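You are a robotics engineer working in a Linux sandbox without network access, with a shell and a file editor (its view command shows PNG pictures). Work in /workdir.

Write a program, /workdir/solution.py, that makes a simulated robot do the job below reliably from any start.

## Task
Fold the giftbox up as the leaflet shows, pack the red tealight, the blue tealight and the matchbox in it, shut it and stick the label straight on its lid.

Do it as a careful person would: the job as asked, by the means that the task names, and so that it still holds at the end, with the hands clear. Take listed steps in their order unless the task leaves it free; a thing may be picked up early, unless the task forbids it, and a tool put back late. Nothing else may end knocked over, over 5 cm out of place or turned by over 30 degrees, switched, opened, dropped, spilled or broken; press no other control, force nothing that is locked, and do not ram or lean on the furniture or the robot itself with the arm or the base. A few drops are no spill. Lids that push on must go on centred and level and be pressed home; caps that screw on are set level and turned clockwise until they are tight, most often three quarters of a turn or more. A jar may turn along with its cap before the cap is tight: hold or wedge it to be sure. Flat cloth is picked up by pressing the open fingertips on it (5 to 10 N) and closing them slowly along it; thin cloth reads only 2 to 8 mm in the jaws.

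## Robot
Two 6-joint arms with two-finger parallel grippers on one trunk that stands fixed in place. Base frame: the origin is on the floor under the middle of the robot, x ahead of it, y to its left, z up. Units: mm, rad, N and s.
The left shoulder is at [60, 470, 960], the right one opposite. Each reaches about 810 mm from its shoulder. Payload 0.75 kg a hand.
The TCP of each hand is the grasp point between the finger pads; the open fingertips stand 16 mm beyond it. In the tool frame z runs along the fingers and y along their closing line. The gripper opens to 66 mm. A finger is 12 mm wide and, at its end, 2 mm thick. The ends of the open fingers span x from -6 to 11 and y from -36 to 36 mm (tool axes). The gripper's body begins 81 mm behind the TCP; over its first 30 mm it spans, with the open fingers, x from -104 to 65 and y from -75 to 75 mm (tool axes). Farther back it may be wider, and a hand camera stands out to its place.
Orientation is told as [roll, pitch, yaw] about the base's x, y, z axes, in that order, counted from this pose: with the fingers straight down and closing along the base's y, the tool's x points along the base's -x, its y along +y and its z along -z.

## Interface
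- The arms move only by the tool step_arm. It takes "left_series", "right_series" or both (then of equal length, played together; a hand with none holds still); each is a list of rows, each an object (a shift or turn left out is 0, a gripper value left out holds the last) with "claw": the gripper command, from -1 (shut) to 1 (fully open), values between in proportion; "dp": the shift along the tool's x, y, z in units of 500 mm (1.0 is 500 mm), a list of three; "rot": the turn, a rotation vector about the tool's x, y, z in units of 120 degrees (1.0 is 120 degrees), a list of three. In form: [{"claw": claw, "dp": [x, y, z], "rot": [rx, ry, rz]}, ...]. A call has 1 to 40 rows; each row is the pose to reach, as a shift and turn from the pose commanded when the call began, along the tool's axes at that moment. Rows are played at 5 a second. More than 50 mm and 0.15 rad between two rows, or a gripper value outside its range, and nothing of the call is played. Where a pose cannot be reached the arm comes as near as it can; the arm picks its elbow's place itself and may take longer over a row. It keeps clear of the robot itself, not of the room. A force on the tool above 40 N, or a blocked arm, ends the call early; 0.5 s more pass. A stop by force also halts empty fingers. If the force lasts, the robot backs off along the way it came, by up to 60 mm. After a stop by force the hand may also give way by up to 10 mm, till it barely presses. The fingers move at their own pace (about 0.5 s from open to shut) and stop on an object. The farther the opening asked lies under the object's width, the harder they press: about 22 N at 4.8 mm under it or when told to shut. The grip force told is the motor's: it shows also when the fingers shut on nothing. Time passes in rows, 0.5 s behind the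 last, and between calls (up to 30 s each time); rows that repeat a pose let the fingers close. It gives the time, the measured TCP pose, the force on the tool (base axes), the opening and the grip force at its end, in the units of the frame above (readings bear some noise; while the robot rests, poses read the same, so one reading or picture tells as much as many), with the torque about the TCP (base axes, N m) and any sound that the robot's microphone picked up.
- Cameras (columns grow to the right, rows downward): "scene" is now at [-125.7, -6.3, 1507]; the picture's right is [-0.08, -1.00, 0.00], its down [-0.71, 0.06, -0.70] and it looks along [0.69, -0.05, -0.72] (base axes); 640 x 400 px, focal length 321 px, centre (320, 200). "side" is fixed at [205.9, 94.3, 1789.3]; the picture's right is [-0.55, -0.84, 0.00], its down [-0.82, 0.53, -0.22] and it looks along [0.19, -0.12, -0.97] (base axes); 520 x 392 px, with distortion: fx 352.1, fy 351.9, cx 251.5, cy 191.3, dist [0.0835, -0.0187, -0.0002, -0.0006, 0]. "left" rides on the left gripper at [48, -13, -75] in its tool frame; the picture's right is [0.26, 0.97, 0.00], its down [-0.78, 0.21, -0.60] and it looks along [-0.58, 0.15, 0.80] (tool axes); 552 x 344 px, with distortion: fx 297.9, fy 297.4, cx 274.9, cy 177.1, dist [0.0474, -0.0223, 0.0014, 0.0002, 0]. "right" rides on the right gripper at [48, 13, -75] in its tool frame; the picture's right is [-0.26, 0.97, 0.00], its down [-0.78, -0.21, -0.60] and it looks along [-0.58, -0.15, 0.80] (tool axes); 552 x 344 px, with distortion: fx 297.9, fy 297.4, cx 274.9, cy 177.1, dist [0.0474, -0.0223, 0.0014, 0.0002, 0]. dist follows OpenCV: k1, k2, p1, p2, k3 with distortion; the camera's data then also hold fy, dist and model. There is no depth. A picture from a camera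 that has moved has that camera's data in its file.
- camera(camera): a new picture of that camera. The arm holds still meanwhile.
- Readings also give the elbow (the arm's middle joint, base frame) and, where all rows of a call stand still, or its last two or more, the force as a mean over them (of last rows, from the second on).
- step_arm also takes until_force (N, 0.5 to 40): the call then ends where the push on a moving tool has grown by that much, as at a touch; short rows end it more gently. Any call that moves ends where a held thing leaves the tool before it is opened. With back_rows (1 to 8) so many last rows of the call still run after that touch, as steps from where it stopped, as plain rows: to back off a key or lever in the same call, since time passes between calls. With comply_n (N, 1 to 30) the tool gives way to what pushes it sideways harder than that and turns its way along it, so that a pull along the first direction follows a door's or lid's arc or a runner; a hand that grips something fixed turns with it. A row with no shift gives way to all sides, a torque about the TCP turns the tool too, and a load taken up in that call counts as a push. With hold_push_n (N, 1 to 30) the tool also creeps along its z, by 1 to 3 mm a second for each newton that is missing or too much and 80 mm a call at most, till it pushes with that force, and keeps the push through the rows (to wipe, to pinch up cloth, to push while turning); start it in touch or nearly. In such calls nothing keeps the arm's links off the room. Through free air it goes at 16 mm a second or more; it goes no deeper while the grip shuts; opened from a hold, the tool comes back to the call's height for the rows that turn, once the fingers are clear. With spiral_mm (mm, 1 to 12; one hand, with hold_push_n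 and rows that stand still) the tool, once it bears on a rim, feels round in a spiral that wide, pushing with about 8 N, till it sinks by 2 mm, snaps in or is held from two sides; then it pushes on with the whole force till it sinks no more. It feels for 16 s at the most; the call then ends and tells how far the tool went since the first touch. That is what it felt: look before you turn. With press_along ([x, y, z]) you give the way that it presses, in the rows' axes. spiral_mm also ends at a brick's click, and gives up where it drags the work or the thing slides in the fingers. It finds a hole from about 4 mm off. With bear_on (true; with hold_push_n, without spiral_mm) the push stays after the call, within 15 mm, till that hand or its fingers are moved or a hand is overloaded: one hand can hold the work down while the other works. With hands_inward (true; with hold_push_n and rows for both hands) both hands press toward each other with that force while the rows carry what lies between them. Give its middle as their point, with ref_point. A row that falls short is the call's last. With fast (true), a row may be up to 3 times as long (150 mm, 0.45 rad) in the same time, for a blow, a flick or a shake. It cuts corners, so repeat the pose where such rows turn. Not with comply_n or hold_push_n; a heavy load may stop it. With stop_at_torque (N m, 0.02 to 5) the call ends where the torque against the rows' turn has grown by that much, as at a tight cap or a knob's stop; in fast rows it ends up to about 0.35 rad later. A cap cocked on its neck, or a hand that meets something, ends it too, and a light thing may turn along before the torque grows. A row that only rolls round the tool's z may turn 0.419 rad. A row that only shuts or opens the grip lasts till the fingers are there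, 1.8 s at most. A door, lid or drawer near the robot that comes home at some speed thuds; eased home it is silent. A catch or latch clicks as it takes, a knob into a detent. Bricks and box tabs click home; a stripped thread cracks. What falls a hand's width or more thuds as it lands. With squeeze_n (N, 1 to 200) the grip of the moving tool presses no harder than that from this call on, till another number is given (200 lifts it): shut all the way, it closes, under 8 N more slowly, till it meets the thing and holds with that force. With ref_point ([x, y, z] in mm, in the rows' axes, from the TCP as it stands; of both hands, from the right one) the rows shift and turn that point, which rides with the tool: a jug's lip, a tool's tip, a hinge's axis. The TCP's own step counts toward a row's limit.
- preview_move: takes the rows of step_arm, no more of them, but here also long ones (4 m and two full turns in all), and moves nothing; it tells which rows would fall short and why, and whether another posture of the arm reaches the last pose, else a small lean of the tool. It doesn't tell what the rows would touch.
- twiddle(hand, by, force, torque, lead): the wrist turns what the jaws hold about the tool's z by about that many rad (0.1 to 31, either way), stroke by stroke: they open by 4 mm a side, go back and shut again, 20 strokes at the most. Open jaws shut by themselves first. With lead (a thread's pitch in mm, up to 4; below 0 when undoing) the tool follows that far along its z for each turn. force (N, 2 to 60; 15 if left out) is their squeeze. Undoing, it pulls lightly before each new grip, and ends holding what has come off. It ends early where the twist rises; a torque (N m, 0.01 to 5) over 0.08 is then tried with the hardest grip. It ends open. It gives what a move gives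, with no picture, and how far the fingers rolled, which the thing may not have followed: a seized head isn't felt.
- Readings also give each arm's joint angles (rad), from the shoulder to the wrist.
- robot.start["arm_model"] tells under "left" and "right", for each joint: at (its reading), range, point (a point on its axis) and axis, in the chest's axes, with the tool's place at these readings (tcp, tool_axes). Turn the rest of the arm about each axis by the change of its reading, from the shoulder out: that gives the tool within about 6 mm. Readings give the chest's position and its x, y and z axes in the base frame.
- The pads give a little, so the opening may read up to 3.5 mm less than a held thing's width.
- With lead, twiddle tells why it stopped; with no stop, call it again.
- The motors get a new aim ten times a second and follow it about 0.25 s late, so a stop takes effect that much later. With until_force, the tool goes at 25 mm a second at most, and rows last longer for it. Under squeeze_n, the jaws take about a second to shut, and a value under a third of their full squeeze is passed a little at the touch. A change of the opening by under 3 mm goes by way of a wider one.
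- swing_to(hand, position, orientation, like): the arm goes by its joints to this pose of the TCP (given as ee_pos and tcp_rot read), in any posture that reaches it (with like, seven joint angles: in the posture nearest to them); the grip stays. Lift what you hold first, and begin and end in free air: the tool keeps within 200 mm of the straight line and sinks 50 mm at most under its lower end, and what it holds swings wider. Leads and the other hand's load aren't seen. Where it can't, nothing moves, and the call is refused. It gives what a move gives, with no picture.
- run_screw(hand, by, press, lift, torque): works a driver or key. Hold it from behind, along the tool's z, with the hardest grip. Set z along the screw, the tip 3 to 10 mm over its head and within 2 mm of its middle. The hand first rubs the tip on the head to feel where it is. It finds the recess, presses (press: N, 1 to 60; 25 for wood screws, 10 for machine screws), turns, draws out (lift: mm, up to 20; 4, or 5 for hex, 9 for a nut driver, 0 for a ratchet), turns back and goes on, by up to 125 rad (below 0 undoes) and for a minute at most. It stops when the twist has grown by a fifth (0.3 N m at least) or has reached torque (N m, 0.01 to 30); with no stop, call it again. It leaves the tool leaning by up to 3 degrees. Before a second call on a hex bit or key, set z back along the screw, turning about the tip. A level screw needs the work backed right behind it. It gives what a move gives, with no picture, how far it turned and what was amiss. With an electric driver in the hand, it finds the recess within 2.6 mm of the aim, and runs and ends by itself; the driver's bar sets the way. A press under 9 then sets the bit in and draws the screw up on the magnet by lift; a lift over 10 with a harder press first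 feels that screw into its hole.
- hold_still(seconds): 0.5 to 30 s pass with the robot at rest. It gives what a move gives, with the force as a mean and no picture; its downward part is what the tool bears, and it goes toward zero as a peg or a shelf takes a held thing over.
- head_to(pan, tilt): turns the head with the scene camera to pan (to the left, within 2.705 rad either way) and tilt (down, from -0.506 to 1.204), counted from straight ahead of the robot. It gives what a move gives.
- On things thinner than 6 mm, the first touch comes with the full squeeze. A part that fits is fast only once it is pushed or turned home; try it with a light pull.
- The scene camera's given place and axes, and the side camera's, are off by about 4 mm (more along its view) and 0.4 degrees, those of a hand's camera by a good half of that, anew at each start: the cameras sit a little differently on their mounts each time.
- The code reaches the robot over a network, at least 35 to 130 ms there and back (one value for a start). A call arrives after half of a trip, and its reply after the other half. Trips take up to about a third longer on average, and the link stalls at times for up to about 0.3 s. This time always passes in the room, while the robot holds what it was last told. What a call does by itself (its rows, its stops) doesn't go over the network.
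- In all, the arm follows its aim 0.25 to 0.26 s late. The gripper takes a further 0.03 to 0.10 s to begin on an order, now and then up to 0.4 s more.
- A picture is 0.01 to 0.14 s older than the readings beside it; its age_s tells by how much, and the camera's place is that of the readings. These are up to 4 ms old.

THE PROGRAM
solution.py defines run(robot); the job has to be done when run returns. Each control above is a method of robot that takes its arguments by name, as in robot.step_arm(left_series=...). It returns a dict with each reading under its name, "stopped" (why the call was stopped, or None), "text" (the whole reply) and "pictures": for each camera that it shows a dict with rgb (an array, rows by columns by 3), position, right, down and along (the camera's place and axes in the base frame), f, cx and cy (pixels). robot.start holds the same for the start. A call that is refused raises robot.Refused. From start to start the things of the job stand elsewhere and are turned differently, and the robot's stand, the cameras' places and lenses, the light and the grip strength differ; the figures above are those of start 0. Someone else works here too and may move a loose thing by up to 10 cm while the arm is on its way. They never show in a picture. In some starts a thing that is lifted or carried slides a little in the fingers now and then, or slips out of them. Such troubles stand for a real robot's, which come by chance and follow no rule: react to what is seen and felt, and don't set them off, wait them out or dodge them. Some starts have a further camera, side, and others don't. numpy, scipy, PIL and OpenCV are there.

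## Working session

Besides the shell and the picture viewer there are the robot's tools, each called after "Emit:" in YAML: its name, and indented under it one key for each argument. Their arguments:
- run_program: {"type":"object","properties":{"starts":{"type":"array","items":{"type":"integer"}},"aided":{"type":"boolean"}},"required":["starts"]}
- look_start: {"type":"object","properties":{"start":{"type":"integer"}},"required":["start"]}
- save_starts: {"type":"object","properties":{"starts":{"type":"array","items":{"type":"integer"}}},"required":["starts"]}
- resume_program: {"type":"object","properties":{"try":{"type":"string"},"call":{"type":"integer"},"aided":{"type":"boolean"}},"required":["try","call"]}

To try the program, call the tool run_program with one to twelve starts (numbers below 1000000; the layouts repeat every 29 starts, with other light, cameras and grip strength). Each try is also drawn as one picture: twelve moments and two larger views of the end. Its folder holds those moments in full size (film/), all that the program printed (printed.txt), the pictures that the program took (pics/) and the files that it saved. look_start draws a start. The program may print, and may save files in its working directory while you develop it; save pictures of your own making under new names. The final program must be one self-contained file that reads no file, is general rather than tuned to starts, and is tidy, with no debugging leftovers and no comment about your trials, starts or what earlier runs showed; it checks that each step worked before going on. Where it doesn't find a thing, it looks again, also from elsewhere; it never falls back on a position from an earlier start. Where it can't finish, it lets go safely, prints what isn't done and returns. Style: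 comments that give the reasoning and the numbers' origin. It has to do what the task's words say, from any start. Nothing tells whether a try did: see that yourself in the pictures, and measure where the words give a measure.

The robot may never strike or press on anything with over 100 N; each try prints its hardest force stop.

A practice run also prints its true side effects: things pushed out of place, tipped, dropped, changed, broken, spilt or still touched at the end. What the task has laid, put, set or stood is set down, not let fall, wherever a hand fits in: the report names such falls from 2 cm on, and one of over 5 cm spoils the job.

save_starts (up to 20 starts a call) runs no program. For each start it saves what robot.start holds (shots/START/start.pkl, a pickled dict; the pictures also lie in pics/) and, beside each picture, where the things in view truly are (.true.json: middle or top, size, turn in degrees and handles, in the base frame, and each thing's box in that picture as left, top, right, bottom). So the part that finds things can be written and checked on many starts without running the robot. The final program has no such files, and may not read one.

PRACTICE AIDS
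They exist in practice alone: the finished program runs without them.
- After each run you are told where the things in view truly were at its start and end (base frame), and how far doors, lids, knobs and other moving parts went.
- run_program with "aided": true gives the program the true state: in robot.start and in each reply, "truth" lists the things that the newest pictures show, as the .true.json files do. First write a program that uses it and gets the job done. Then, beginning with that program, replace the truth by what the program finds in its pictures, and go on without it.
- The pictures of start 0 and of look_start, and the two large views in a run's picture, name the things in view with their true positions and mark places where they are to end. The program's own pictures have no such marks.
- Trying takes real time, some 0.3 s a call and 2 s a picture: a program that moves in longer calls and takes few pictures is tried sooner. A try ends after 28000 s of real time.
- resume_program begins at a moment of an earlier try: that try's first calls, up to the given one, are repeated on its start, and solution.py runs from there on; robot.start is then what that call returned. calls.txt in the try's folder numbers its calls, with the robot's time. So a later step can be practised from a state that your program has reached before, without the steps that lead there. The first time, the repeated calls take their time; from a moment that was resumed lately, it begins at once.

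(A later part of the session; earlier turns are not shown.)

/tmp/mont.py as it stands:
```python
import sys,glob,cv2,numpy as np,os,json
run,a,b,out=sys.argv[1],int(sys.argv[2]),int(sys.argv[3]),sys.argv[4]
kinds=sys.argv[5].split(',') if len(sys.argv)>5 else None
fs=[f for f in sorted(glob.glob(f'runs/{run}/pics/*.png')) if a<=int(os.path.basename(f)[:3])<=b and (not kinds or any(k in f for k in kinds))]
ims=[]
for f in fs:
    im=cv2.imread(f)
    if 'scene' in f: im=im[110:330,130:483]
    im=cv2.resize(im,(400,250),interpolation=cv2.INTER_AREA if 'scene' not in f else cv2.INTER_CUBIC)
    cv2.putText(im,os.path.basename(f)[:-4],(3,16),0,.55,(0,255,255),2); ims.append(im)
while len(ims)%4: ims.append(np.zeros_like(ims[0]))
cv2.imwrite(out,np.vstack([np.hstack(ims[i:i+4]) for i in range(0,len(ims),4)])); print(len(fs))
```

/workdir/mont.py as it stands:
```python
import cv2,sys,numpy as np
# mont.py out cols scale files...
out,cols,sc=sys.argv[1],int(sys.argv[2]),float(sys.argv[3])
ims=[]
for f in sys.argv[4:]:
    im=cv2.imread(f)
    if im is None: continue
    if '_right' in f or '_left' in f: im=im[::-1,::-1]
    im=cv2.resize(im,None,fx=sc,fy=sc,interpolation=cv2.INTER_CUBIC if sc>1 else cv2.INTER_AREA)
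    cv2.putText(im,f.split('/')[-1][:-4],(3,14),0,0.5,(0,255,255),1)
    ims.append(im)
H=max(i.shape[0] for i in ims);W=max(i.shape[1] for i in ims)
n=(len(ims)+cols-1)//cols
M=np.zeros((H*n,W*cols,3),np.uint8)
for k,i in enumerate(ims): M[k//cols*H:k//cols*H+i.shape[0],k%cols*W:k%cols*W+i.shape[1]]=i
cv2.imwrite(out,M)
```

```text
truly, at the start (base frame, mm): giftbox middle [289.0, 0.0, 749.0], turned -90.0 degrees; red tealight middle [374.0, 352.0, 759.0], turned 93.0 degrees; giftbox inside top [293.0, 0.0, 750.0], turned -90.0 degrees; blue tealight middle [518.0, 350.0, 759.0], turned -97.0 degrees; matchbox middle [477.0, 219.0, 756.0], turned 118.0 degrees; label middle [343.0, -305.0, 823.0], turned -90.0 degrees; giftbox left inner wall middle [289.0, 190.0, 749.0], turned to -0.0 degrees (shut 90.0, open 0.0); giftbox right outer wall middle [289.0, -139.0, 749.0], turned to 0.0 degrees (shut 90.0, open 0.0); giftbox left wall top middle [289.0, 165.0, 749.0], turned to -0.0 degrees (shut 90.0, open 0.0); giftbox right front ear middle [221.0, -133.0, 749.0], turned to -0.0 degrees (shut 90.0, open 0.0); giftbox right wall top middle [289.0, -165.0, 749.0], turned to -0.0 degrees (shut 90.0, open 0.0); giftbox right back ear middle [357.0, -133.0, 749.0], turned to 0.0 degrees (shut 90.0, open 0.0); giftbox front wall middle [220.0, 0.0, 749.0], turned to 0.0 degrees (shut 90.0, open 0.0); giftbox left back ear middle [357.0, 133.0, 749.0], turned to 0.0 degrees (shut 90.0, open 0.0); giftbox back wall middle [359.0, 0.0, 749.0], turned to -0.0 degrees (shut 90.0, open 0.0); giftbox right inner wall middle [289.0, -190.0, 749.0], turned to -0.0 degrees (shut 90.0, open 0.0)
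truly, at the end (base frame, mm): giftbox middle [370.0, 82.0, 749.0], turned -81.0 degrees; red tealight middle [368.0, 140.0, 761.0], turned 26.0 degrees; giftbox inside top [374.0, 82.0, 750.0], turned -81.0 degrees; blue tealight middle [382.0, 27.0, 761.0], turned -120.0 degrees; matchbox middle [377.0, 85.0, 758.0], turned 4.0 degrees; label middle [375.0, 67.0, 812.0], turned -83.0 degrees; label feeder middle [397.0, -304.0, 785.0], turned -90.0 degrees; giftbox left wall top middle [353.0, 194.0, 796.0], turned to 88.6 degrees (shut 90.0, open 0.0); giftbox left lid wing middle [350.0, 184.0, 796.0], turned to 99.9 degrees (shut 90.0, open 0.0); giftbox left outer wall middle [353.0, 196.0, 773.0], turned to 89.4 degrees (shut 90.0, open 0.0); giftbox left inner wall middle [353.0, 191.0, 773.0], turned to 90.5 degrees (shut 90.0, open 0.0); giftbox left front ear middle [324.0, 190.0, 773.0], turned to 89.3 degrees (shut 90.0, open 0.0); giftbox left back ear middle [379.0, 198.0, 770.0], turned to 89.4 degrees (shut 90.0, open 0.0); giftbox lid middle [373.0, 82.0, 811.0], turned to 68.7 degrees (shut 90.0, open 0.0); giftbox tuck flap middle [327.0, 75.0, 806.0], turned to 97.9 degrees (shut 90.0, open 0.0); giftbox back wall middle [415.0, 89.0, 773.0], turned to 91.6 degrees (shut 90.0, open 0.0)
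truly, parts that move: giftbox left inner wall turns from 90 (shut) to 0 (open) degrees: -0 at the start, -0 to 106.5 on the way, 90.5 at the end; giftbox right outer wall turns from 90 (shut) to 0 (open) degrees: 0 at the start, 0 to 90.6 on the way, 89.4 at the end; giftbox left wall top turns from 90 (shut) to 0 (open) degrees: -0 at the start, -0 to 95.6 on the way, 88.6 at the end; giftbox right front ear turns from 90 (shut) to 0 (open) degrees: -0 at the start, -32.2 to 148.3 on the way, 89.3 at the end; giftbox right wall top turns from 90 (shut) to 0 (open) degrees: -0 at the start, -0.7 to 88.7 on the way, 88.2 at the end; giftbox right back ear turns from 90 (shut) to 0 (open) degrees: 0 at the start, -44.6 to 145.6 on the way, 90.1 at the end; giftbox front wall turns from 90 (shut) to 0 (open) degrees: 0 at the start, 0 to 150.7 on the way, 83.3 at the end; giftbox left back ear turns from 90 (shut) to 0 (open) degrees: 0 at the start, -44.6 to 147.5 on the way, 89.4 at the end
Not done: labelling (there is no label to be seen on the feeder)

start 2947: the program ran to its end; ended at 1414 s after 671 calls; force stops 0; side effects: none; picture: runs/105_start2947/film.png
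truly, at the start (base frame, mm): giftbox middle [389.0, -50.0, 749.0], turned -90.0 degrees; red tealight middle [645.0, 223.0, 756.0], turned -77.0 degrees; giftbox inside top [393.0, -50.0, 750.0], turned -90.0 degrees; blue tealight middle [434.0, 254.0, 759.0], turned 139.0 degrees; matchbox middle [467.0, 169.0, 756.0], turned 80.0 degrees; label middle [443.0, -355.0, 823.0], turned -90.0 degrees; giftbox right front ear middle [321.0, -183.0, 749.0], turned to -0.0 degrees (shut 90.0, open 0.0); giftbox front wall middle [320.0, -50.0, 749.0], turned to 0.0 degrees (shut 90.0, open 0.0); giftbox left inner wall middle [389.0, 140.0, 749.0], turned to -0.0 degrees (shut 90.0, open 0.0); giftbox left wall top middle [389.0, 115.0, 749.0], turned to -0.0 degrees (shut 90.0, open 0.0); giftbox right outer wall middle [389.0, -189.0, 749.0], turned to 0.0 degrees (shut 90.0, open 0.0); giftbox left outer wall middle [389.0, 89.0, 749.0], turned to 0.0 degrees (shut 90.0, open 0.0); giftbox right wall top middle [389.0, -215.0, 749.0], turned to -0.0 degrees (shut 90.0, open 0.0); giftbox left front ear middle [321.0, 83.0, 749.0], turned to -0.0 degrees (shut 90.0, open 0.0); giftbox right inner wall middle [389.0, -240.0, 749.0], turned to -0.0 degrees (shut 90.0, open 0.0); giftbox left back ear middle [457.0, 83.0, 749.0], turned to 0.0 degrees (shut 90.0, open 0.0)
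truly, at the end (base frame, mm): giftbox middle [386.0, 24.0, 749.0], turned -88.0 degrees; red tealight middle [388.0, 80.0, 761.0], turned -122.0 degrees; giftbox inside top [390.0, 24.0, 750.0], turned -88.0 degrees; blue tealight middle [387.0, -30.0, 761.0], turned 79.0 degrees; matchbox middle [388.0, 27.0, 758.0], turned -2.0 degrees; label middle [389.0, 6.0, 795.0], turned -86.0 degrees; label feeder middle [497.0, -355.0, 785.0], turned -90.0 degrees; giftbox left wall top middle [383.0, 138.0, 796.0], turned to 87.5 degrees (shut 90.0, open 0.0); giftbox left front ear middle [354.0, 137.0, 772.0], turned to 89.3 degrees (shut 90.0, open 0.0); giftbox left outer wall middle [383.0, 140.0, 773.0], turned to 89.4 degrees (shut 90.0, open 0.0); giftbox left inner wall middle [383.0, 135.0, 773.0], turned to 91.6 degrees (shut 90.0, open 0.0); giftbox left lid wing middle [383.0, 129.0, 777.0], turned to 99.9 degrees (shut 90.0, open 0.0); giftbox left back ear middle [409.0, 139.0, 770.0], turned to 89.4 degrees (shut 90.0, open 0.0); giftbox right wall top middle [390.0, -89.0, 796.0], turned to 95.8 degrees (shut 90.0, open 0.0); giftbox right front ear middle [361.0, -90.0, 772.0], turned to 89.3 degrees (shut 90.0, open 0.0); giftbox right outer wall middle [390.0, -92.0, 773.0], turned to 89.4 degrees (shut 90.0, open 0.0)
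truly, parts that move: giftbox right front ear turns from 90 (shut) to 0 (open) degrees: -0 at the start, -43.4 to 148.7 on the way, 89.3 at the end; giftbox front wall turns from 90 (shut) to 0 (open) degrees: 0 at the start, 0 to 153 on the way, 84.9 at the end; giftbox left inner wall turns from 90 (shut) to 0 (open) degrees: -0 at the start, -0 to 107.7 on the way, 91.6 at the end; giftbox left wall top turns from 90 (shut) to 0 (open) degrees: -0 at the start, -0 to 96.8 on the way, 87.5 at the end; giftbox right outer wall turns from 90 (shut) to 0 (open) degrees: 0 at the start, 0 to 90.5 on the way, 89.4 at the end; giftbox left outer wall turns from 90 (shut) to 0 (open) degrees: 0 at the start, 0 to 90.5 on the way, 89.4 at the end; giftbox right wall top turns from 90 (shut) to 0 (open) degrees: -0 at the start, -0.7 to 99.2 on the way, 95.8 at the end; giftbox left front ear turns from 90 (shut) to 0 (open) degrees: -0 at the start, -43.4 to 147.6 on the way, 89.3 at the end
The giftbox is folded, packed, shut and labelled.

start 2955: the program ran to its end; ended at 1365 s after 593 calls; force stops 0; side effects: none; picture: runs/105_start2955/film.png
truly, at the start (base frame, mm): giftbox middle [382.0, 12.0, 749.0], turned -89.0 degrees; red tealight middle [515.0, 369.0, 759.0], turned 80.0 degrees; giftbox inside top [386.0, 12.0, 750.0], turned -89.0 degrees; blue tealight middle [530.0, 267.0, 759.0], turned -19.0 degrees; matchbox middle [338.0, 352.0, 756.0], turned 90.0 degrees; label middle [441.0, -293.0, 823.0], turned -89.0 degrees; giftbox left inner wall middle [379.0, 202.0, 749.0], turned to -0.0 degrees (shut 90.0, open 0.0); giftbox left wall top middle [379.0, 177.0, 749.0], turned to -0.0 degrees (shut 90.0, open 0.0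); giftbox left outer wall middle [380.0, 151.0, 749.0], turned to 0.0 degrees (shut 90.0, open 0.0); giftbox front wall middle [313.0, 10.0, 749.0], turned to 0.0 degrees (shut 90.0, open 0.0); giftbox left front ear middle [312.0, 143.0, 749.0], turned to -0.0 degrees (shut 90.0, open 0.0); giftbox right front ear middle [316.0, -122.0, 749.0], turned to -0.0 degrees (shut 90.0, open 0.0); giftbox left back ear middle [448.0, 145.0, 749.0], turned to 0.0 degrees (shut 90.0, open 0.0); giftbox right outer wall middle [384.0, -128.0, 749.0], turned to 0.0 degrees (shut 90.0, open 0.0); giftbox right wall top middle [385.0, -154.0, 749.0], turned to -0.0 degrees (shut 90.0, open 0.0); giftbox right inner wall middle [385.0, -179.0, 749.0], turned to -0.0 degrees (shut 90.0, open 0.0)
truly, at the end (base frame, mm): giftbox middle [388.0, 86.0, 749.0], turned -88.0 degrees; red tealight middle [390.0, 145.0, 761.0], turned 51.0 degrees; giftbox inside top [392.0, 87.0, 750.0], turned -88.0 degrees; matchbox middle [389.0, 89.0, 758.0], turned 3.0 degrees; label middle [389.0, 69.0, 795.0], turned -87.0 degrees; giftbox left wall top middle [384.0, 200.0, 796.0], turned to 89.1 degrees (shut 90.0, open 0.0); label feeder middle [495.0, -291.0, 785.0], turned -89.0 degrees; giftbox left front ear middle [355.0, 199.0, 773.0], turned to 89.3 degrees (shut 90.0, open 0.0); giftbox left outer wall middle [384.0, 202.0, 773.0], turned to 89.4 degrees (shut 90.0, open 0.0); giftbox left inner wall middle [384.0, 197.0, 773.0], turned to 90.1 degrees (shut 90.0, open 0.0); giftbox left lid wing middle [384.0, 190.0, 777.0], turned to 102.1 degrees (shut 90.0, open 0.0); giftbox left back ear middle [410.0, 201.0, 770.0], turned to 89.4 degrees (shut 90.0, open 0.0); giftbox lid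 middle [388.0, 86.0, 794.0], turned to 91.6 degrees (shut 90.0, open 0.0); giftbox front wall middle [339.0, 85.0, 772.0], turned to 84.0 degrees (shut 90.0, open 0.0); giftbox tuck flap middle [344.0, 85.0, 771.0], turned to 87.7 degrees (shut 90.0, open 0.0); giftbox back wall middle [433.0, 88.0, 773.0], turned to 91.1 degrees (shut 90.0, open 0.0)
truly, parts that move: giftbox left inner wall turns from 90 (shut) to 0 (open) degrees: -0 at the start, -0 to 108.7 on the way, 90.1 at the end; giftbox left wall top turns from 90 (shut) to 0 (open) degrees: -0 at the start, -0 to 98.8 on the way, 89.1 at the end; giftbox left outer wall turns from 90 (shut) to 0 (open) degrees: 0 at the start, 0 to 90.6 on the way, 89.4 at the end; giftbox front wall turns from 90 (shut) to 0 (open) degrees: 0 at the start, 0 to 150.4 on the way, 84 at the end; giftbox left front ear turns from 90 (shut) to 0 (open) degrees: -0 at the start, -30.8 to 148.7 on the way, 89.3 at the end; giftbox right front ear turns from 90 (shut) to 0 (open) degrees: -0 at the start, -30.8 to 144.3 on the way, 89.3 at the end; giftbox left back ear turns from 90 (shut) to 0 (open) degrees: 0 at the start, -31.5 to 146.6 on the way, 89.4 at the end; giftbox right outer wall turns from 90 (shut) to 0 (open) degrees: 0 at the start, -0.1 to 90.5 on the way, 89.4 at the end
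The giftbox is folded, packed, shut and labelled.
```

```bash
cd /workdir; ls runs/105_start2935/pics | grep png | tail -34 | tr '\n' ' '; echo; tail -n 85 runs/105_start2935/calls.txt | awk '{printf "%s:%s:%s ",$1,$2,substr($4,1,4)}'; echo; A=$(ls runs/105_start2935/pics | grep png | tail -24 | head -1 | cut -c1-3); python3 /tmp/mont.py 105_start2935 $A 999 /tmp/m3.png; sed -n '/def peel/,$p' dev/pc_label.py
```

```text
543_scene.png 554_right.png 556_right.png 557_scene.png 560_left.png 562_left.png 563_scene.png 580_left.png 582_left.png 583_scene.png 592_left.png 594_left.png 595_scene.png 600_scene.png 601_left.png 615_right.png 617_right.png 618_scene.png 620_left.png 622_left.png 623_scene.png 625_right.png 627_right.png 639_left.png 656_left.png 658_right.png 661_right.png 664_scene.png 666_right.png 668_right.png 671_scene.png 673_right.png 675_right.png 678_scene.png 
553:1241.3:came 554:1245.6:step 555:1246.6:step 556:1247.6:step 557:1250.4:step 558:1250.5:came 559:1250.7:came 560:1257.5:step 561:1259.3:step 562:1260.8:swin 563:1262.2:swin 564:1265.9:step 565:1270.7:step 566:1273.2:step 567:1274.5:step 568:1276.0:step 569:1296.6:hold 570:1297.6:step 571:1300.2:step 572:1309.6:step 573:1309.7:came 574:1314.0:step 575:1314.2:came 576:1314.3:came 577:1319.2:step 578:1319.3:came 579:1323.6:step 580:1323.7:came 581:1323.9:came 582:1330.6:step 583:1330.7:came 584:1332.9:step 585:1333.0:came 586:1336.6:step 587:1337.6:step 588:1338.6:step 589:1339.8:step 590:1343.1:step 591:1347.3:step 592:1348.6:step 593:1349.8:step 594:1351.8:step 595:1356.3:step 596:1357.3:step 597:1357.4:came 598:1359.8:step 599:1361.6:step 600:1365.4:step 601:1367.1:step 602:1369.5:step 603:1370.9:step 604:1372.1:step 605:1375.0:step 606:1376.2:step 607:1378.4:step 608:1379.6:step 609:1382.4:step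 610:1383.6:step 611:1386.4:step 612:1388.0:step 613:1389.1:step 614:1389.2:came 615:1392.6:step 616:1392.7:came 617:1394.8:step 618:1394.9:came 619:1400.1:step 620:1400.9:swin 621:1401.0:came 622:1404.7:step 623:1404.8:came 624:1406.9:step 625:1407.0:came 626:1411.7:step 627:1412.6:swin 628:1412.7:came 629:1416.4:step 630:1416.5:came 631:1419.0:step 632:1419.1:came 633:1424.1:step 634:1424.9:swin 635:1425.0:came 636:1427.9:step 637:1429.9:step 
24
    def peel(self):
        """Pulled, the label takes its feeder along. It comes off when one end is rolled up."""
        self.look_at_label()
        L, grip = self.label.frame, shifted(label_grip(0, 14), [0, 0, 0.8])
        start = end_raised(8, PINCH) @ grip
        self.travel(RIGHT, L @ shifted(start, [12, -35, 12]), claw_for(20))
        self.move({RIGHT: [L @ shifted(start, [4, -18, 0])]}, 80, free=True)
        self.settle(RIGHT)
        self.note("before")
        self.move({RIGHT: [L @ start]}, 40)
        self.move({RIGHT: [(L @ start, claw_for(opening)) for opening in (10, 5, 0, 0, 0, 0, 0, 0, 0)]})
        self.note("pinched")
        for most in (20, 27, 34):
            self.move({RIGHT: [L @ shifted(end_raised(roll) @ grip, [0, 0, roll / 5]) for roll in (*arc(4, most, 5), most)]}, 15)
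            self.note("rolled")
            self.move({RIGHT: [L @ shifted(end_raised(15) @ grip, [0, 0, 16])]}, 30)
            self.note("off")
            # Tilting the feeder takes 13 N; with the label alone the hand reads about 4 N.
            if self.arms[RIGHT].force[2] > -11:
                return self.move({RIGHT: [L @ shifted(end_raised(15) @ grip, [0, 0, 45])]}, 60)
        self.move({RIGHT: [L @ start]}, 20)
        raise Mishap("the label does not come off")

    def label_error(self, expected, reach, tilt):
        """The label in the left hand's picture, near a frame in box axes: its left edge's middle and its yaw, or None."""
        label = Label(self.box.frame @ expected)
        if not label.find([self.view(LEFT)], reach, tilt):
            return None
        F = inverse(self.box.frame) @ label.frame
        return apply(F, [-label.width / 2, 0, 0])[:2] - LABEL_SPOT[:2] + [label.width / 2, 0], heading(F)

    def stick(self):
        """The far end lands first. The left hand then holds the label down while the right one slides out."""
        F = self.box.frame @ frame(p=LABEL_SPOT)
        tilt = 28

        def laid(slope, up=0):
            # The left edge stays in its place while the free 50 mm of the label sink to this slope.
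            rise = np.array([50 * (np.cos(slope * DEG) - 1), 0, 50 * np.sin(slope * DEG) + up])
            return F @ shifted(end_raised(tilt) @ label_grip(), rise)

        def presser(x, z, opening, force=0):
            return tip_at(LABEL_SPOT + [x, 0, z], (-20, 0, -90)), opening, [0, 0, -force]

        self.travel(LEFT, self.box.frame @ presser(-45, 60, 66)[0], 1)
        self.move({RIGHT: [laid(32, 25)]}, 100)
        for _ in range(3):
            self.move({RIGHT: [laid(32, 10)]}, 40, free=True)
            self.settle(RIGHT)
            # The label stays in the pads' plane, except that it droops by some 6 degrees.
            error = self.label_error(inverse(self.box.frame) @ self.arms[RIGHT].pose @ inverse(label_grip()) @ end_raised(6),
                                     25, 5)
            self.note("hover", error)
            if error is None or (np.abs(error[0]).max() < 3 and abs(error[1]) < 2 * DEG):
                break
            edge = frame(p=LABEL_SPOT - [37.5, 0, 0])
            F = self.box.frame @ edge @ frame(rz(-error[1])) @ frame(p=[*-error[0], 0]) @ inverse(self.box.frame @ edge) @ F
        self.move({RIGHT: [laid(32, 2), laid(28), laid(21)]}, 15)
        self.note("landed")
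        self.move({RIGHT: [laid(14), laid(7), laid(1)]}, 20)
        self.note("laid")
        self.do(LEFT, [presser(-22, 10, 38), presser(-22, 2, 38), presser(-22, 1, 38, 8), presser(-22, 1, 38, 8),
                       presser(-22, 8, 38), presser(-2, 8, 38), presser(-2, 1, 38), presser(-2, 1, 38, 10)], 40)
        self.note("held")
        T = shifted(laid(1), [0, 0, 2])
        self.move({RIGHT: [(T, claw_for(5))] * 5})
        self.note("opened")
        self.move({RIGHT: [shifted(T, -25 * T[:3, 2])]}, 15)
        self.note("slid")
        self.move({RIGHT: [shifted(T, [0, 0, 30] - 70 * T[:3, 2])]}, 80)
        self.note("out")
        for x, opening in ((24, 38), (24, 0), (0, 0), (-24, 0)):
            self.withdraw(LEFT, [0, 0, 12], speed=40)
            self.do(LEFT, [presser(x, 12, opening)] * 3 + [presser(x, 2, opening)] + [presser(x, 1, opening, 10)] * 3, 40)
        self.withdraw(LEFT, [0, 0, 15], [-20, 0, 60])
        self.note("rubbed")

    def label_on_lid(self):
        T = self.box.frame @ frame(p=LABEL_SPOT) @ frame(orient(*mirrored(VIEW_LEANS[1], -1))) @ frame(p=(35, 0, -110))
        self.travel(LEFT, self.eased(LEFT, T, 20), 1)
        return self.label_error(frame(p=LABEL_SPOT), 70, 2)
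```

View /tmp/m3.png

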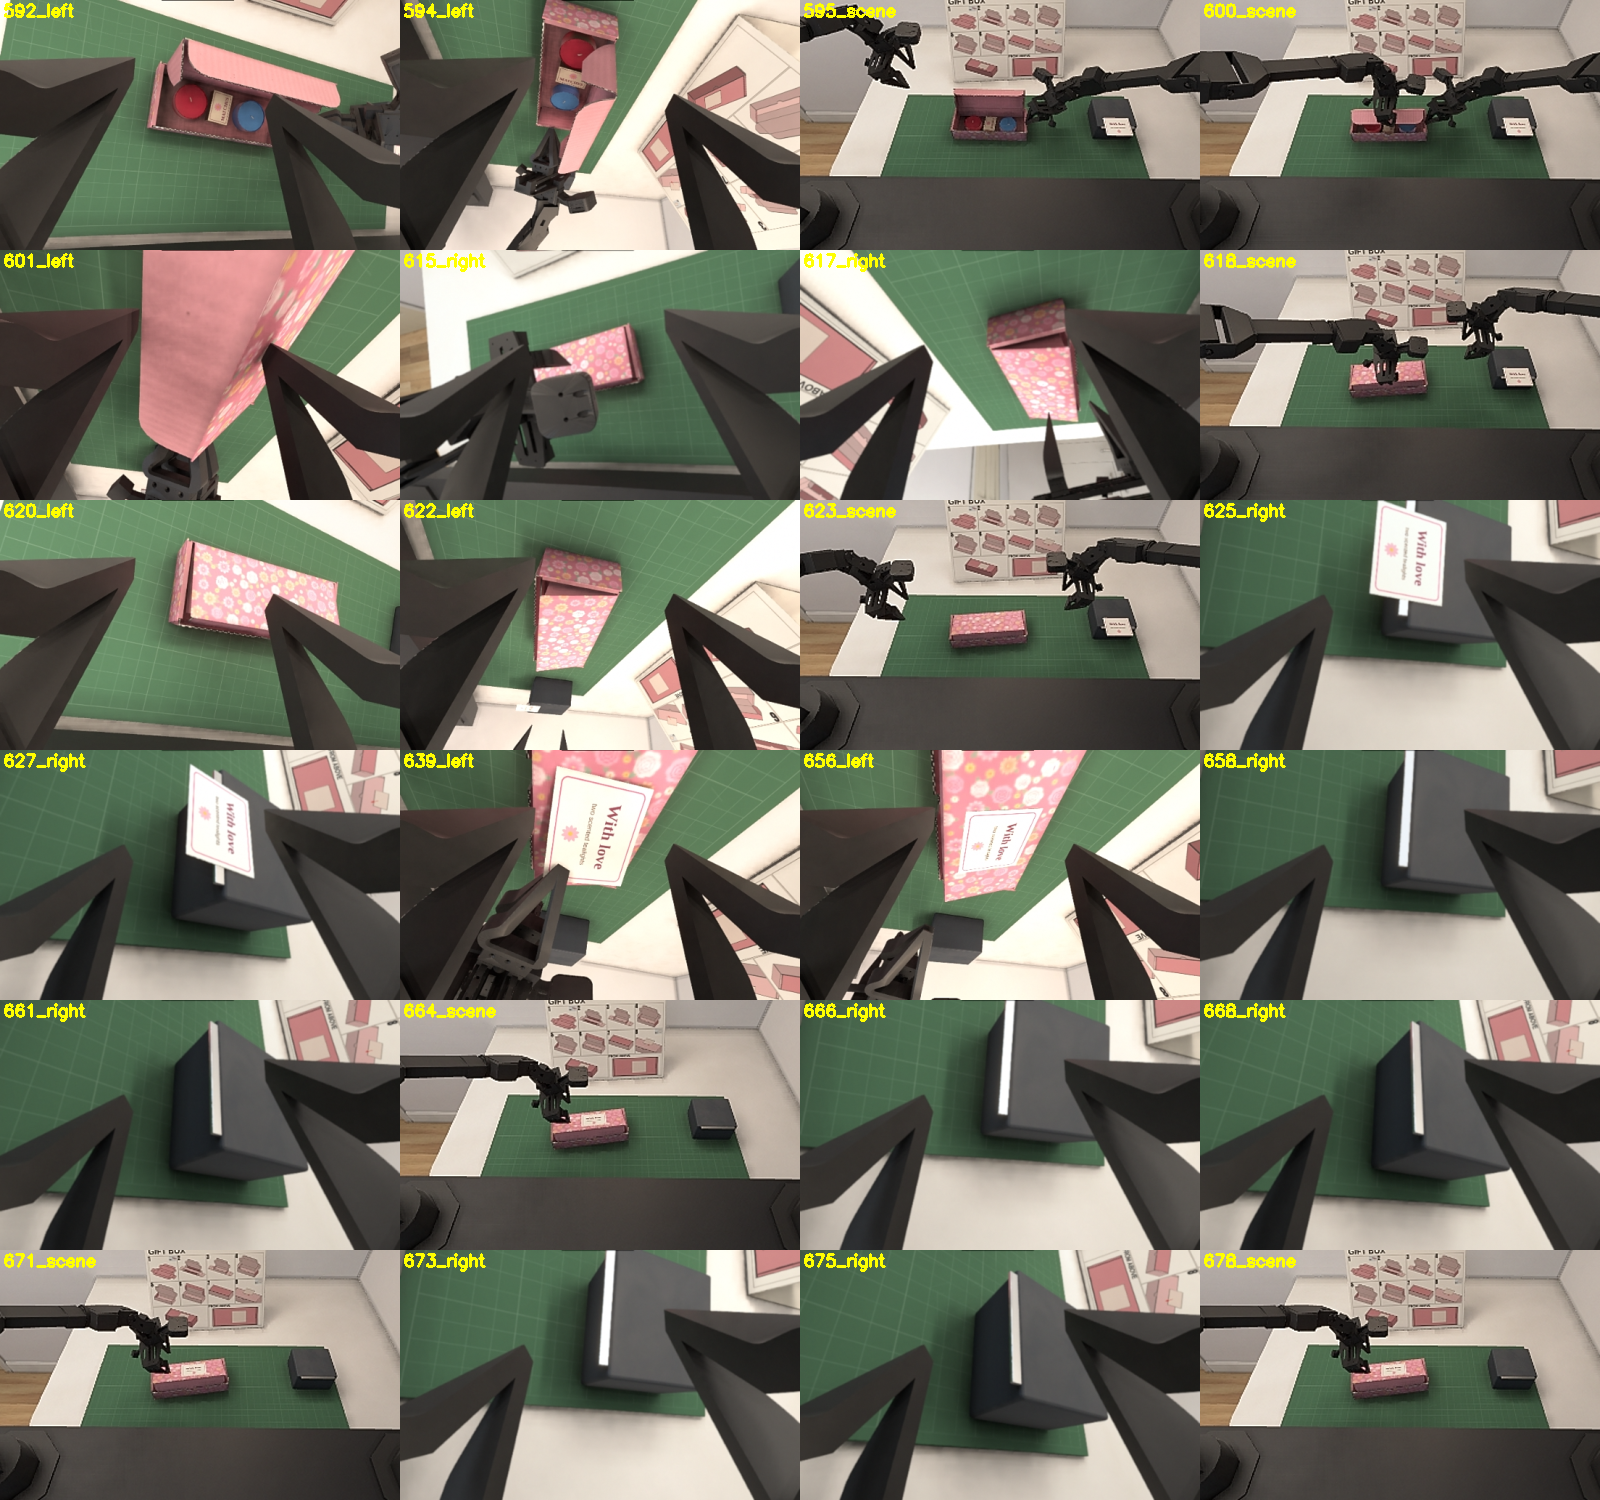

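View /workdir/runs/105_start2955/film.png

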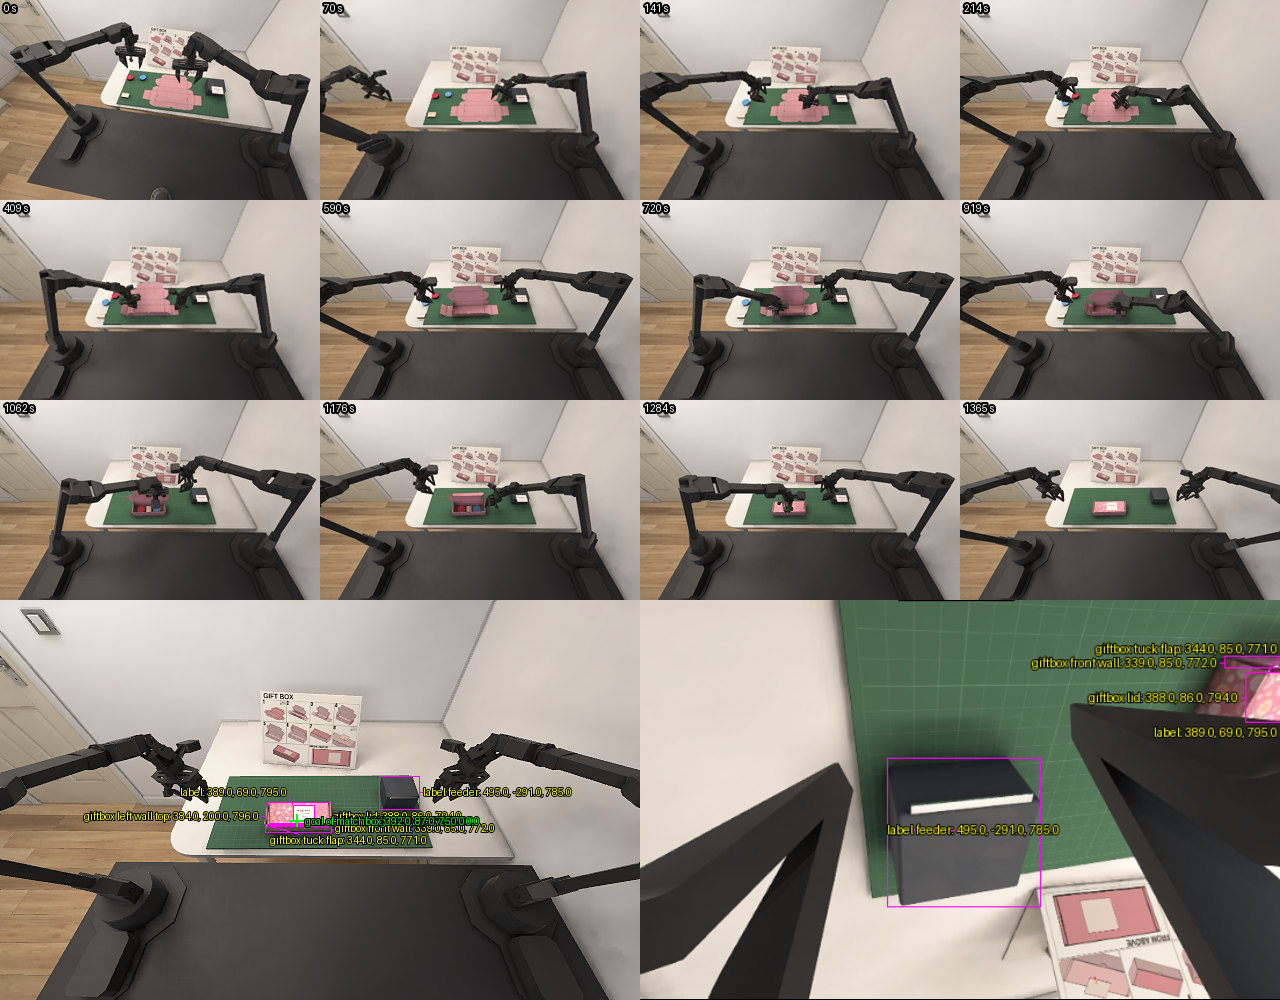

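```bash
cd /workdir; python3 - <<'E'
import glob
for run in sorted(glob.glob('/workdir/runs/105_*')):
    L=[l.split() for l in open(run+'/calls.txt') if l[0].isdigit()]
    t=[float(l[1]) for l in L]; n=[l[3] for l in L]; out=[]
    for i in range(480,len(L)):
        if n[i]=='hold_still' and 20<t[i]-t[i-1]<21.5:
            j=max(k for k in range(i) if n[k]=='camera'); out.append(' '.join('%s%.1f'%(n[k][1],t[k]-t[k-1]) for k in range(j+1,i)))
    print(run[14:],out)
E
grep -H "ok shut\|RETRY shut" runs/09[5-9]*/log.txt runs/10*/log.txt | awk '{print substr($1,6,14),$2,substr($4,1,5)}' | tr '\n' ';'; echo; grep -n "CREASE_STATES =" -A7 dev/p6_sight.py | cut -c1-170; for r in 099_start18 099_start28; do echo == $r; awk '/tuck bent/{f=1} f' runs/$r/log.txt | grep "tuck bent\|tuck in\|let go\|pressed\|shut\|STOP\|MISHAP" | head -14 | sed 's/ [lr] e\[.*| / | /' | cut -c1-120; done; grep -l "left the" runs/099*/log.txt runs/10*/log.txt | wc -l; grep -h "left the" runs/10*/log.txt | cut -c1-130 | tail -2
```

```text
105_start2923 ['t6.5 t5.0 t4.7 t2.4 t1.4 t1.4']
105_start2925 ['t6.4 t4.8 t4.7 t2.6 t1.3 t1.4']
105_start2926 ['t6.2 t4.4 t4.2 t2.5 t1.4 t1.4']
105_start2927 ['t6.7 t4.5 t4.7 t2.4 t1.5 t1.5']
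105_start2928 ['t7.0 t4.6 t4.2 t2.6 t1.4 t1.4']
105_start2931 ['t5.9 t5.0 t4.8 t2.4 t1.3 t1.4']
105_start2933 ['t6.3 t4.5 t4.7 t2.3 t1.4 t1.4']
105_start2935 ['t6.8 t1.8 w1.5 w1.4 t3.7 t4.8 t2.5 t1.3 t1.5']
105_start2936 ['t7.3 t5.0 t4.6 t2.4 t1.4 t1.4']
105_start2946 ['t7.5 t4.8 t4.7 t2.6 t1.4 t1.3']
105_start2947 ['t6.8 t4.8 t4.8 t2.4 t1.3 t1.4']
105_start2955 ['t5.6 t4.9 t4.3 t2.6 t1.4 t1.5']
097_start10/lo ok -1;098_start1/log ok -1;098_start12/lo ok -1;098_start14/lo ok -1;098_start16/lo ok -1;098_start5/log ok -1;099_start11/lo RETRY -1;099_start11/lo RETRY -1;099_start11/lo ok -1;099_start17/lo ok -1;099_start18/lo RETRY -1;099_start18/lo ok -1;099_start2/log ok -1;099_start23/lo ok -1;099_start24/lo ok -1;099_start25/lo ok -1;099_start28/lo RETRY -1;099_start28/lo ok -1;099_start8/log ok -1;100_start11/lo ok 85.31;100_start13/lo ok 78.70;100_start15/lo ok 77.86;100_start21/lo ok 84.94;100_start22/lo ok 88.76;100_start26/lo ok 80.71;100_start27/lo ok 92.73;100_start3/log ok 90.09;100_start4/log ok 87.15;100_start6/log ok 74.38;100_start7/log ok 86.70;104_start2902/ ok 91.88;104_start2917/ ok 86.97;
275:CREASE_STATES = crease_states()
276-
277-
278-def locate(box, views, doubtful=()):
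279-    """Bring the model up to date from pictures. Returns the agreement.
280-
281-    Creases that are `doubtful`, or whose panels do not show where they should, are sought over
282-    their whole range; another state is believed only if it is clearly better than the expected one.
== 099_start18
604 tuck bent t1289 | box off [-1.8 -1.  -0.1] t0, lid 48, tuck 113
605 tuck in t1294 | box off [-1.8 -1.  -0.1] t0, lid 75, tuck 108
606 let go t1299 | box off [-1.8 -1.  -0.1] t0, f 83, lid 74, tuck 97
608 pressed t1302 | box off [-1.8 -1.  -0.1] t0, lid 91, tuck 88
614 RETRY shut -1 [82] t1312 | box off [ 2.1 -0.8 -0.3] t0
622 tuck bent t1324 | box off [ 0.4 -2.1  0. ] t0
623 tuck in t1328 | box off [ 0.4 -2.1  0. ] t0
624 let go t1333 | box off [ 0.4 -3.1  1. ] t0
626 pressed t1336 | box off [ 0.4 -3.1  1. ] t0
632 ok shut -1 [88] t1347 | box off [ 1.3 -1.6  0.4] t0
== 099_start28
643 tuck bent t1362 | box off [-0.5 -2.3 -0.4] t0, lid 46, tuck 114
644 tuck in t1367 | box off [-0.5 -2.3 -0.4] t0, lid 74, tuck 116
645 let go t1372 | box off [-0.5 -2.3 -0.4] t0, f 83, lid 77, tuck 96
647 pressed t1375 | box off [-0.5 -2.3 -0.4] t0, lid 91, tuck 88
653 RETRY shut -1 [82] t1385 | box off [ 1.  -1.5 -0.5] t0
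662 tuck bent t1397 | box off [-0.6 -3.  -0.4] t0
663 tuck in t1402 | box off [-0.6 -3.  -0.4] t0, lid 91, tuck 88
664 let go t1406 | box off [-0.5 -5.   0.6] t0
666 pressed t1410 | box off [-0.5 -5.   0.6] t0
672 ok shut -1 [89] t1420 | box off [ 0.6 -2.1 -0.3] t0
0
```

```bash
cd /workdir && cmp solution.py final_b.py && echo same && wc -l solution.py && python3 -m py_compile solution.py && echo compiles && grep -nE "open\(|pickle|np\.load|imread|truth|imwrite|\.save\(" solution.py | head; grep -niE "start [0-9]|trial|earlier run|batch|debug" solution.py | head -20; ls -d tries/* 2>/dev/null | tail -5; ls
```

```text
same
2368 solution.py
compiles
__pycache__
bak_a
dev
final_a.py
final_b.py
mont.py
pics
runs
shots
solution.py
start0
tab.py
```

```bash
cd /workdir && grep -n "^def \|^class " solution.py | sed -n 1,200p | tail -75; ls runs | tail -15
```

```text
79:def wrapped(angle):
83:def unit(v):
100:def shoulder(hand):
104:def links(hand, q):
117:def forward(hand, q):
122:def joints_for(hand, T):
136:def gravity_torque(hand, q):
156:class Arm:
255:def rows_between(A, B, speed, most=0.12):
262:def blend(A, B, share):
268:class Mishap(Exception):
272:class Rig:
401:def both_sides(half):
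405:def blank_panels():
431:def panel_poses(angles, box=np.eye(4)):
441:def along_outline(outline, step):
448:def panel_points(outline, step=7.0):
464:def block(xs, ys, zs):
468:class Convex:
488:def finger_distance(points, opening):
494:def body_distance(hand, points):
500:def orient(lean_x, lean_y, spin):
508:def lean_of(R):
516:def tip_of(opening=0, finger=0):
521:def tip_at(point, lean, opening=0, finger=0):
526:def claw_for(opening):
530:def touch(pose, name, spot, lean, opening=0, finger=0, side=-1):
550:def lean_at(leans, angle):
561:def camera_pose(picture):
566:def ramp(values, start, end):
570:def sample(image, uv, border=0):
575:class View:
652:def rim_samples():
675:class Box:
753:class Match:
767:def fit(model, views, unknowns, reaches=(20, 12, 6, 4, 3)):
798:def agreement(model, matches, within=1.5):
805:def merit(box, views):
815:def crease_states():
830:def locate(box, views, doubtful=()):
868:def slide(box, view):
881:def from_above(view, image, height, x, y, border=0):
887:def find_blank(view):
908:def hand_view(arm, picture):
917:def camera_mount(hand, reply):
935:class Thing:
1025:class Label(Thing):
1063:class Board:
1098:def find_feeder(view):
1116:def shell(xs, ys, zs, step=12.0):
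1129:def hand_shell(hand, opening):
1134:def segment_distance(points, a, b):
1139:def strain(arm, T):
1148:class Room:
1241:class Unfinished(Exception):
1245:def side_hand(side):
1249:def mirrored(lean, side):
1270:class Worker(Rig):
1397:def arc(start, end, step=8):
1402:def flap_angles(side, outer, bend, share=0.8):
1408:def flap_pose(side, outer, bend, share=0.8):
1412:def jaws_at(side, point, lean, skew=0, spin=0, width=0, finger=0, depth=0):
1424:def flap_end(side, outer, bend, share=0.8):
1430:def flap_grip(side, outer, bend, skew, y, spin=0, out=0):
1437:def rolled(angle, y, T, lift=0):
1443:class Stroke:
1488:class Folder(Worker):
1879:class Packer(Folder):
2039:def lid_spots(lid, tuck):
2045:class Closer(Packer):
2117:def label_grip(roll=0, pitch=0):
2123:def end_raised(angle, about=FOLD_LINE):
2128:class Labeller(Closer):
2229:class Job(Labeller):
2366:def run(robot):
103_start2922
104_start2902
104_start2917
105_start2923
105_start2925
105_start2926
105_start2927
105_start2928
105_start2931
105_start2933
105_start2935
105_start2936
105_start2946
105_start2947
105_start2955
```

```bash
cd /workdir && d=$(ls -d runs/*2935* runs/*/*2935* 2>/dev/null | tail -1); echo $d; ls $d; cat $d/printed.txt | tail -30; tail -70 $d/calls.txt | cut -c1-220
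```

```text
runs/105_start2935
calls.txt
film
film.png
pics
printed.txt
solution.py
Not done: labelling (there is no label to be seen on the feeder)
568 1276.0 s step_arm
569 1296.6 s hold_still
570 1297.6 s step_arm
571 1300.2 s step_arm
572 1309.6 s step_arm
573 1309.7 s camera
574 1314.0 s step_arm
575 1314.2 s camera
576 1314.3 s camera
577 1319.2 s step_arm
578 1319.3 s camera
579 1323.6 s step_arm
580 1323.7 s camera
581 1323.9 s camera
582 1330.6 s step_arm
583 1330.7 s camera
584 1332.9 s step_arm
585 1333.0 s camera
586 1336.6 s step_arm
587 1337.6 s step_arm
588 1338.6 s step_arm
589 1339.8 s step_arm
590 1343.1 s step_arm
591 1347.3 s step_arm
592 1348.6 s step_arm
593 1349.8 s step_arm
594 1351.8 s step_arm
595 1356.3 s step_arm
596 1357.3 s step_arm
597 1357.4 s camera
598 1359.8 s step_arm
599 1361.6 s step_arm
600 1365.4 s step_arm
601 1367.1 s step_arm
602 1369.5 s step_arm
603 1370.9 s step_arm
604 1372.1 s step_arm
605 1375.0 s step_arm
606 1376.2 s step_arm
607 1378.4 s step_arm
608 1379.6 s step_arm
609 1382.4 s step_arm
610 1383.6 s step_arm
611 1386.4 s step_arm
612 1388.0 s step_arm
613 1389.1 s step_arm
614 1389.2 s camera
615 1392.6 s step_arm
616 1392.7 s camera
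617 1394.8 s step_arm
618 1394.9 s camera
619 1400.1 s step_arm
620 1400.9 s swing_to
621 1401.0 s camera
622 1404.7 s step_arm
623 1404.8 s camera
624 1406.9 s step_arm
625 1407.0 s camera
626 1411.7 s step_arm
627 1412.6 s swing_to
628 1412.7 s camera
629 1416.4 s step_arm
630 1416.5 s camera
631 1419.0 s step_arm
632 1419.1 s camera
633 1424.1 s step_arm
634 1424.9 s swing_to
635 1425.0 s camera
636 1427.9 s step_arm
637 1429.9 s step_arm
```

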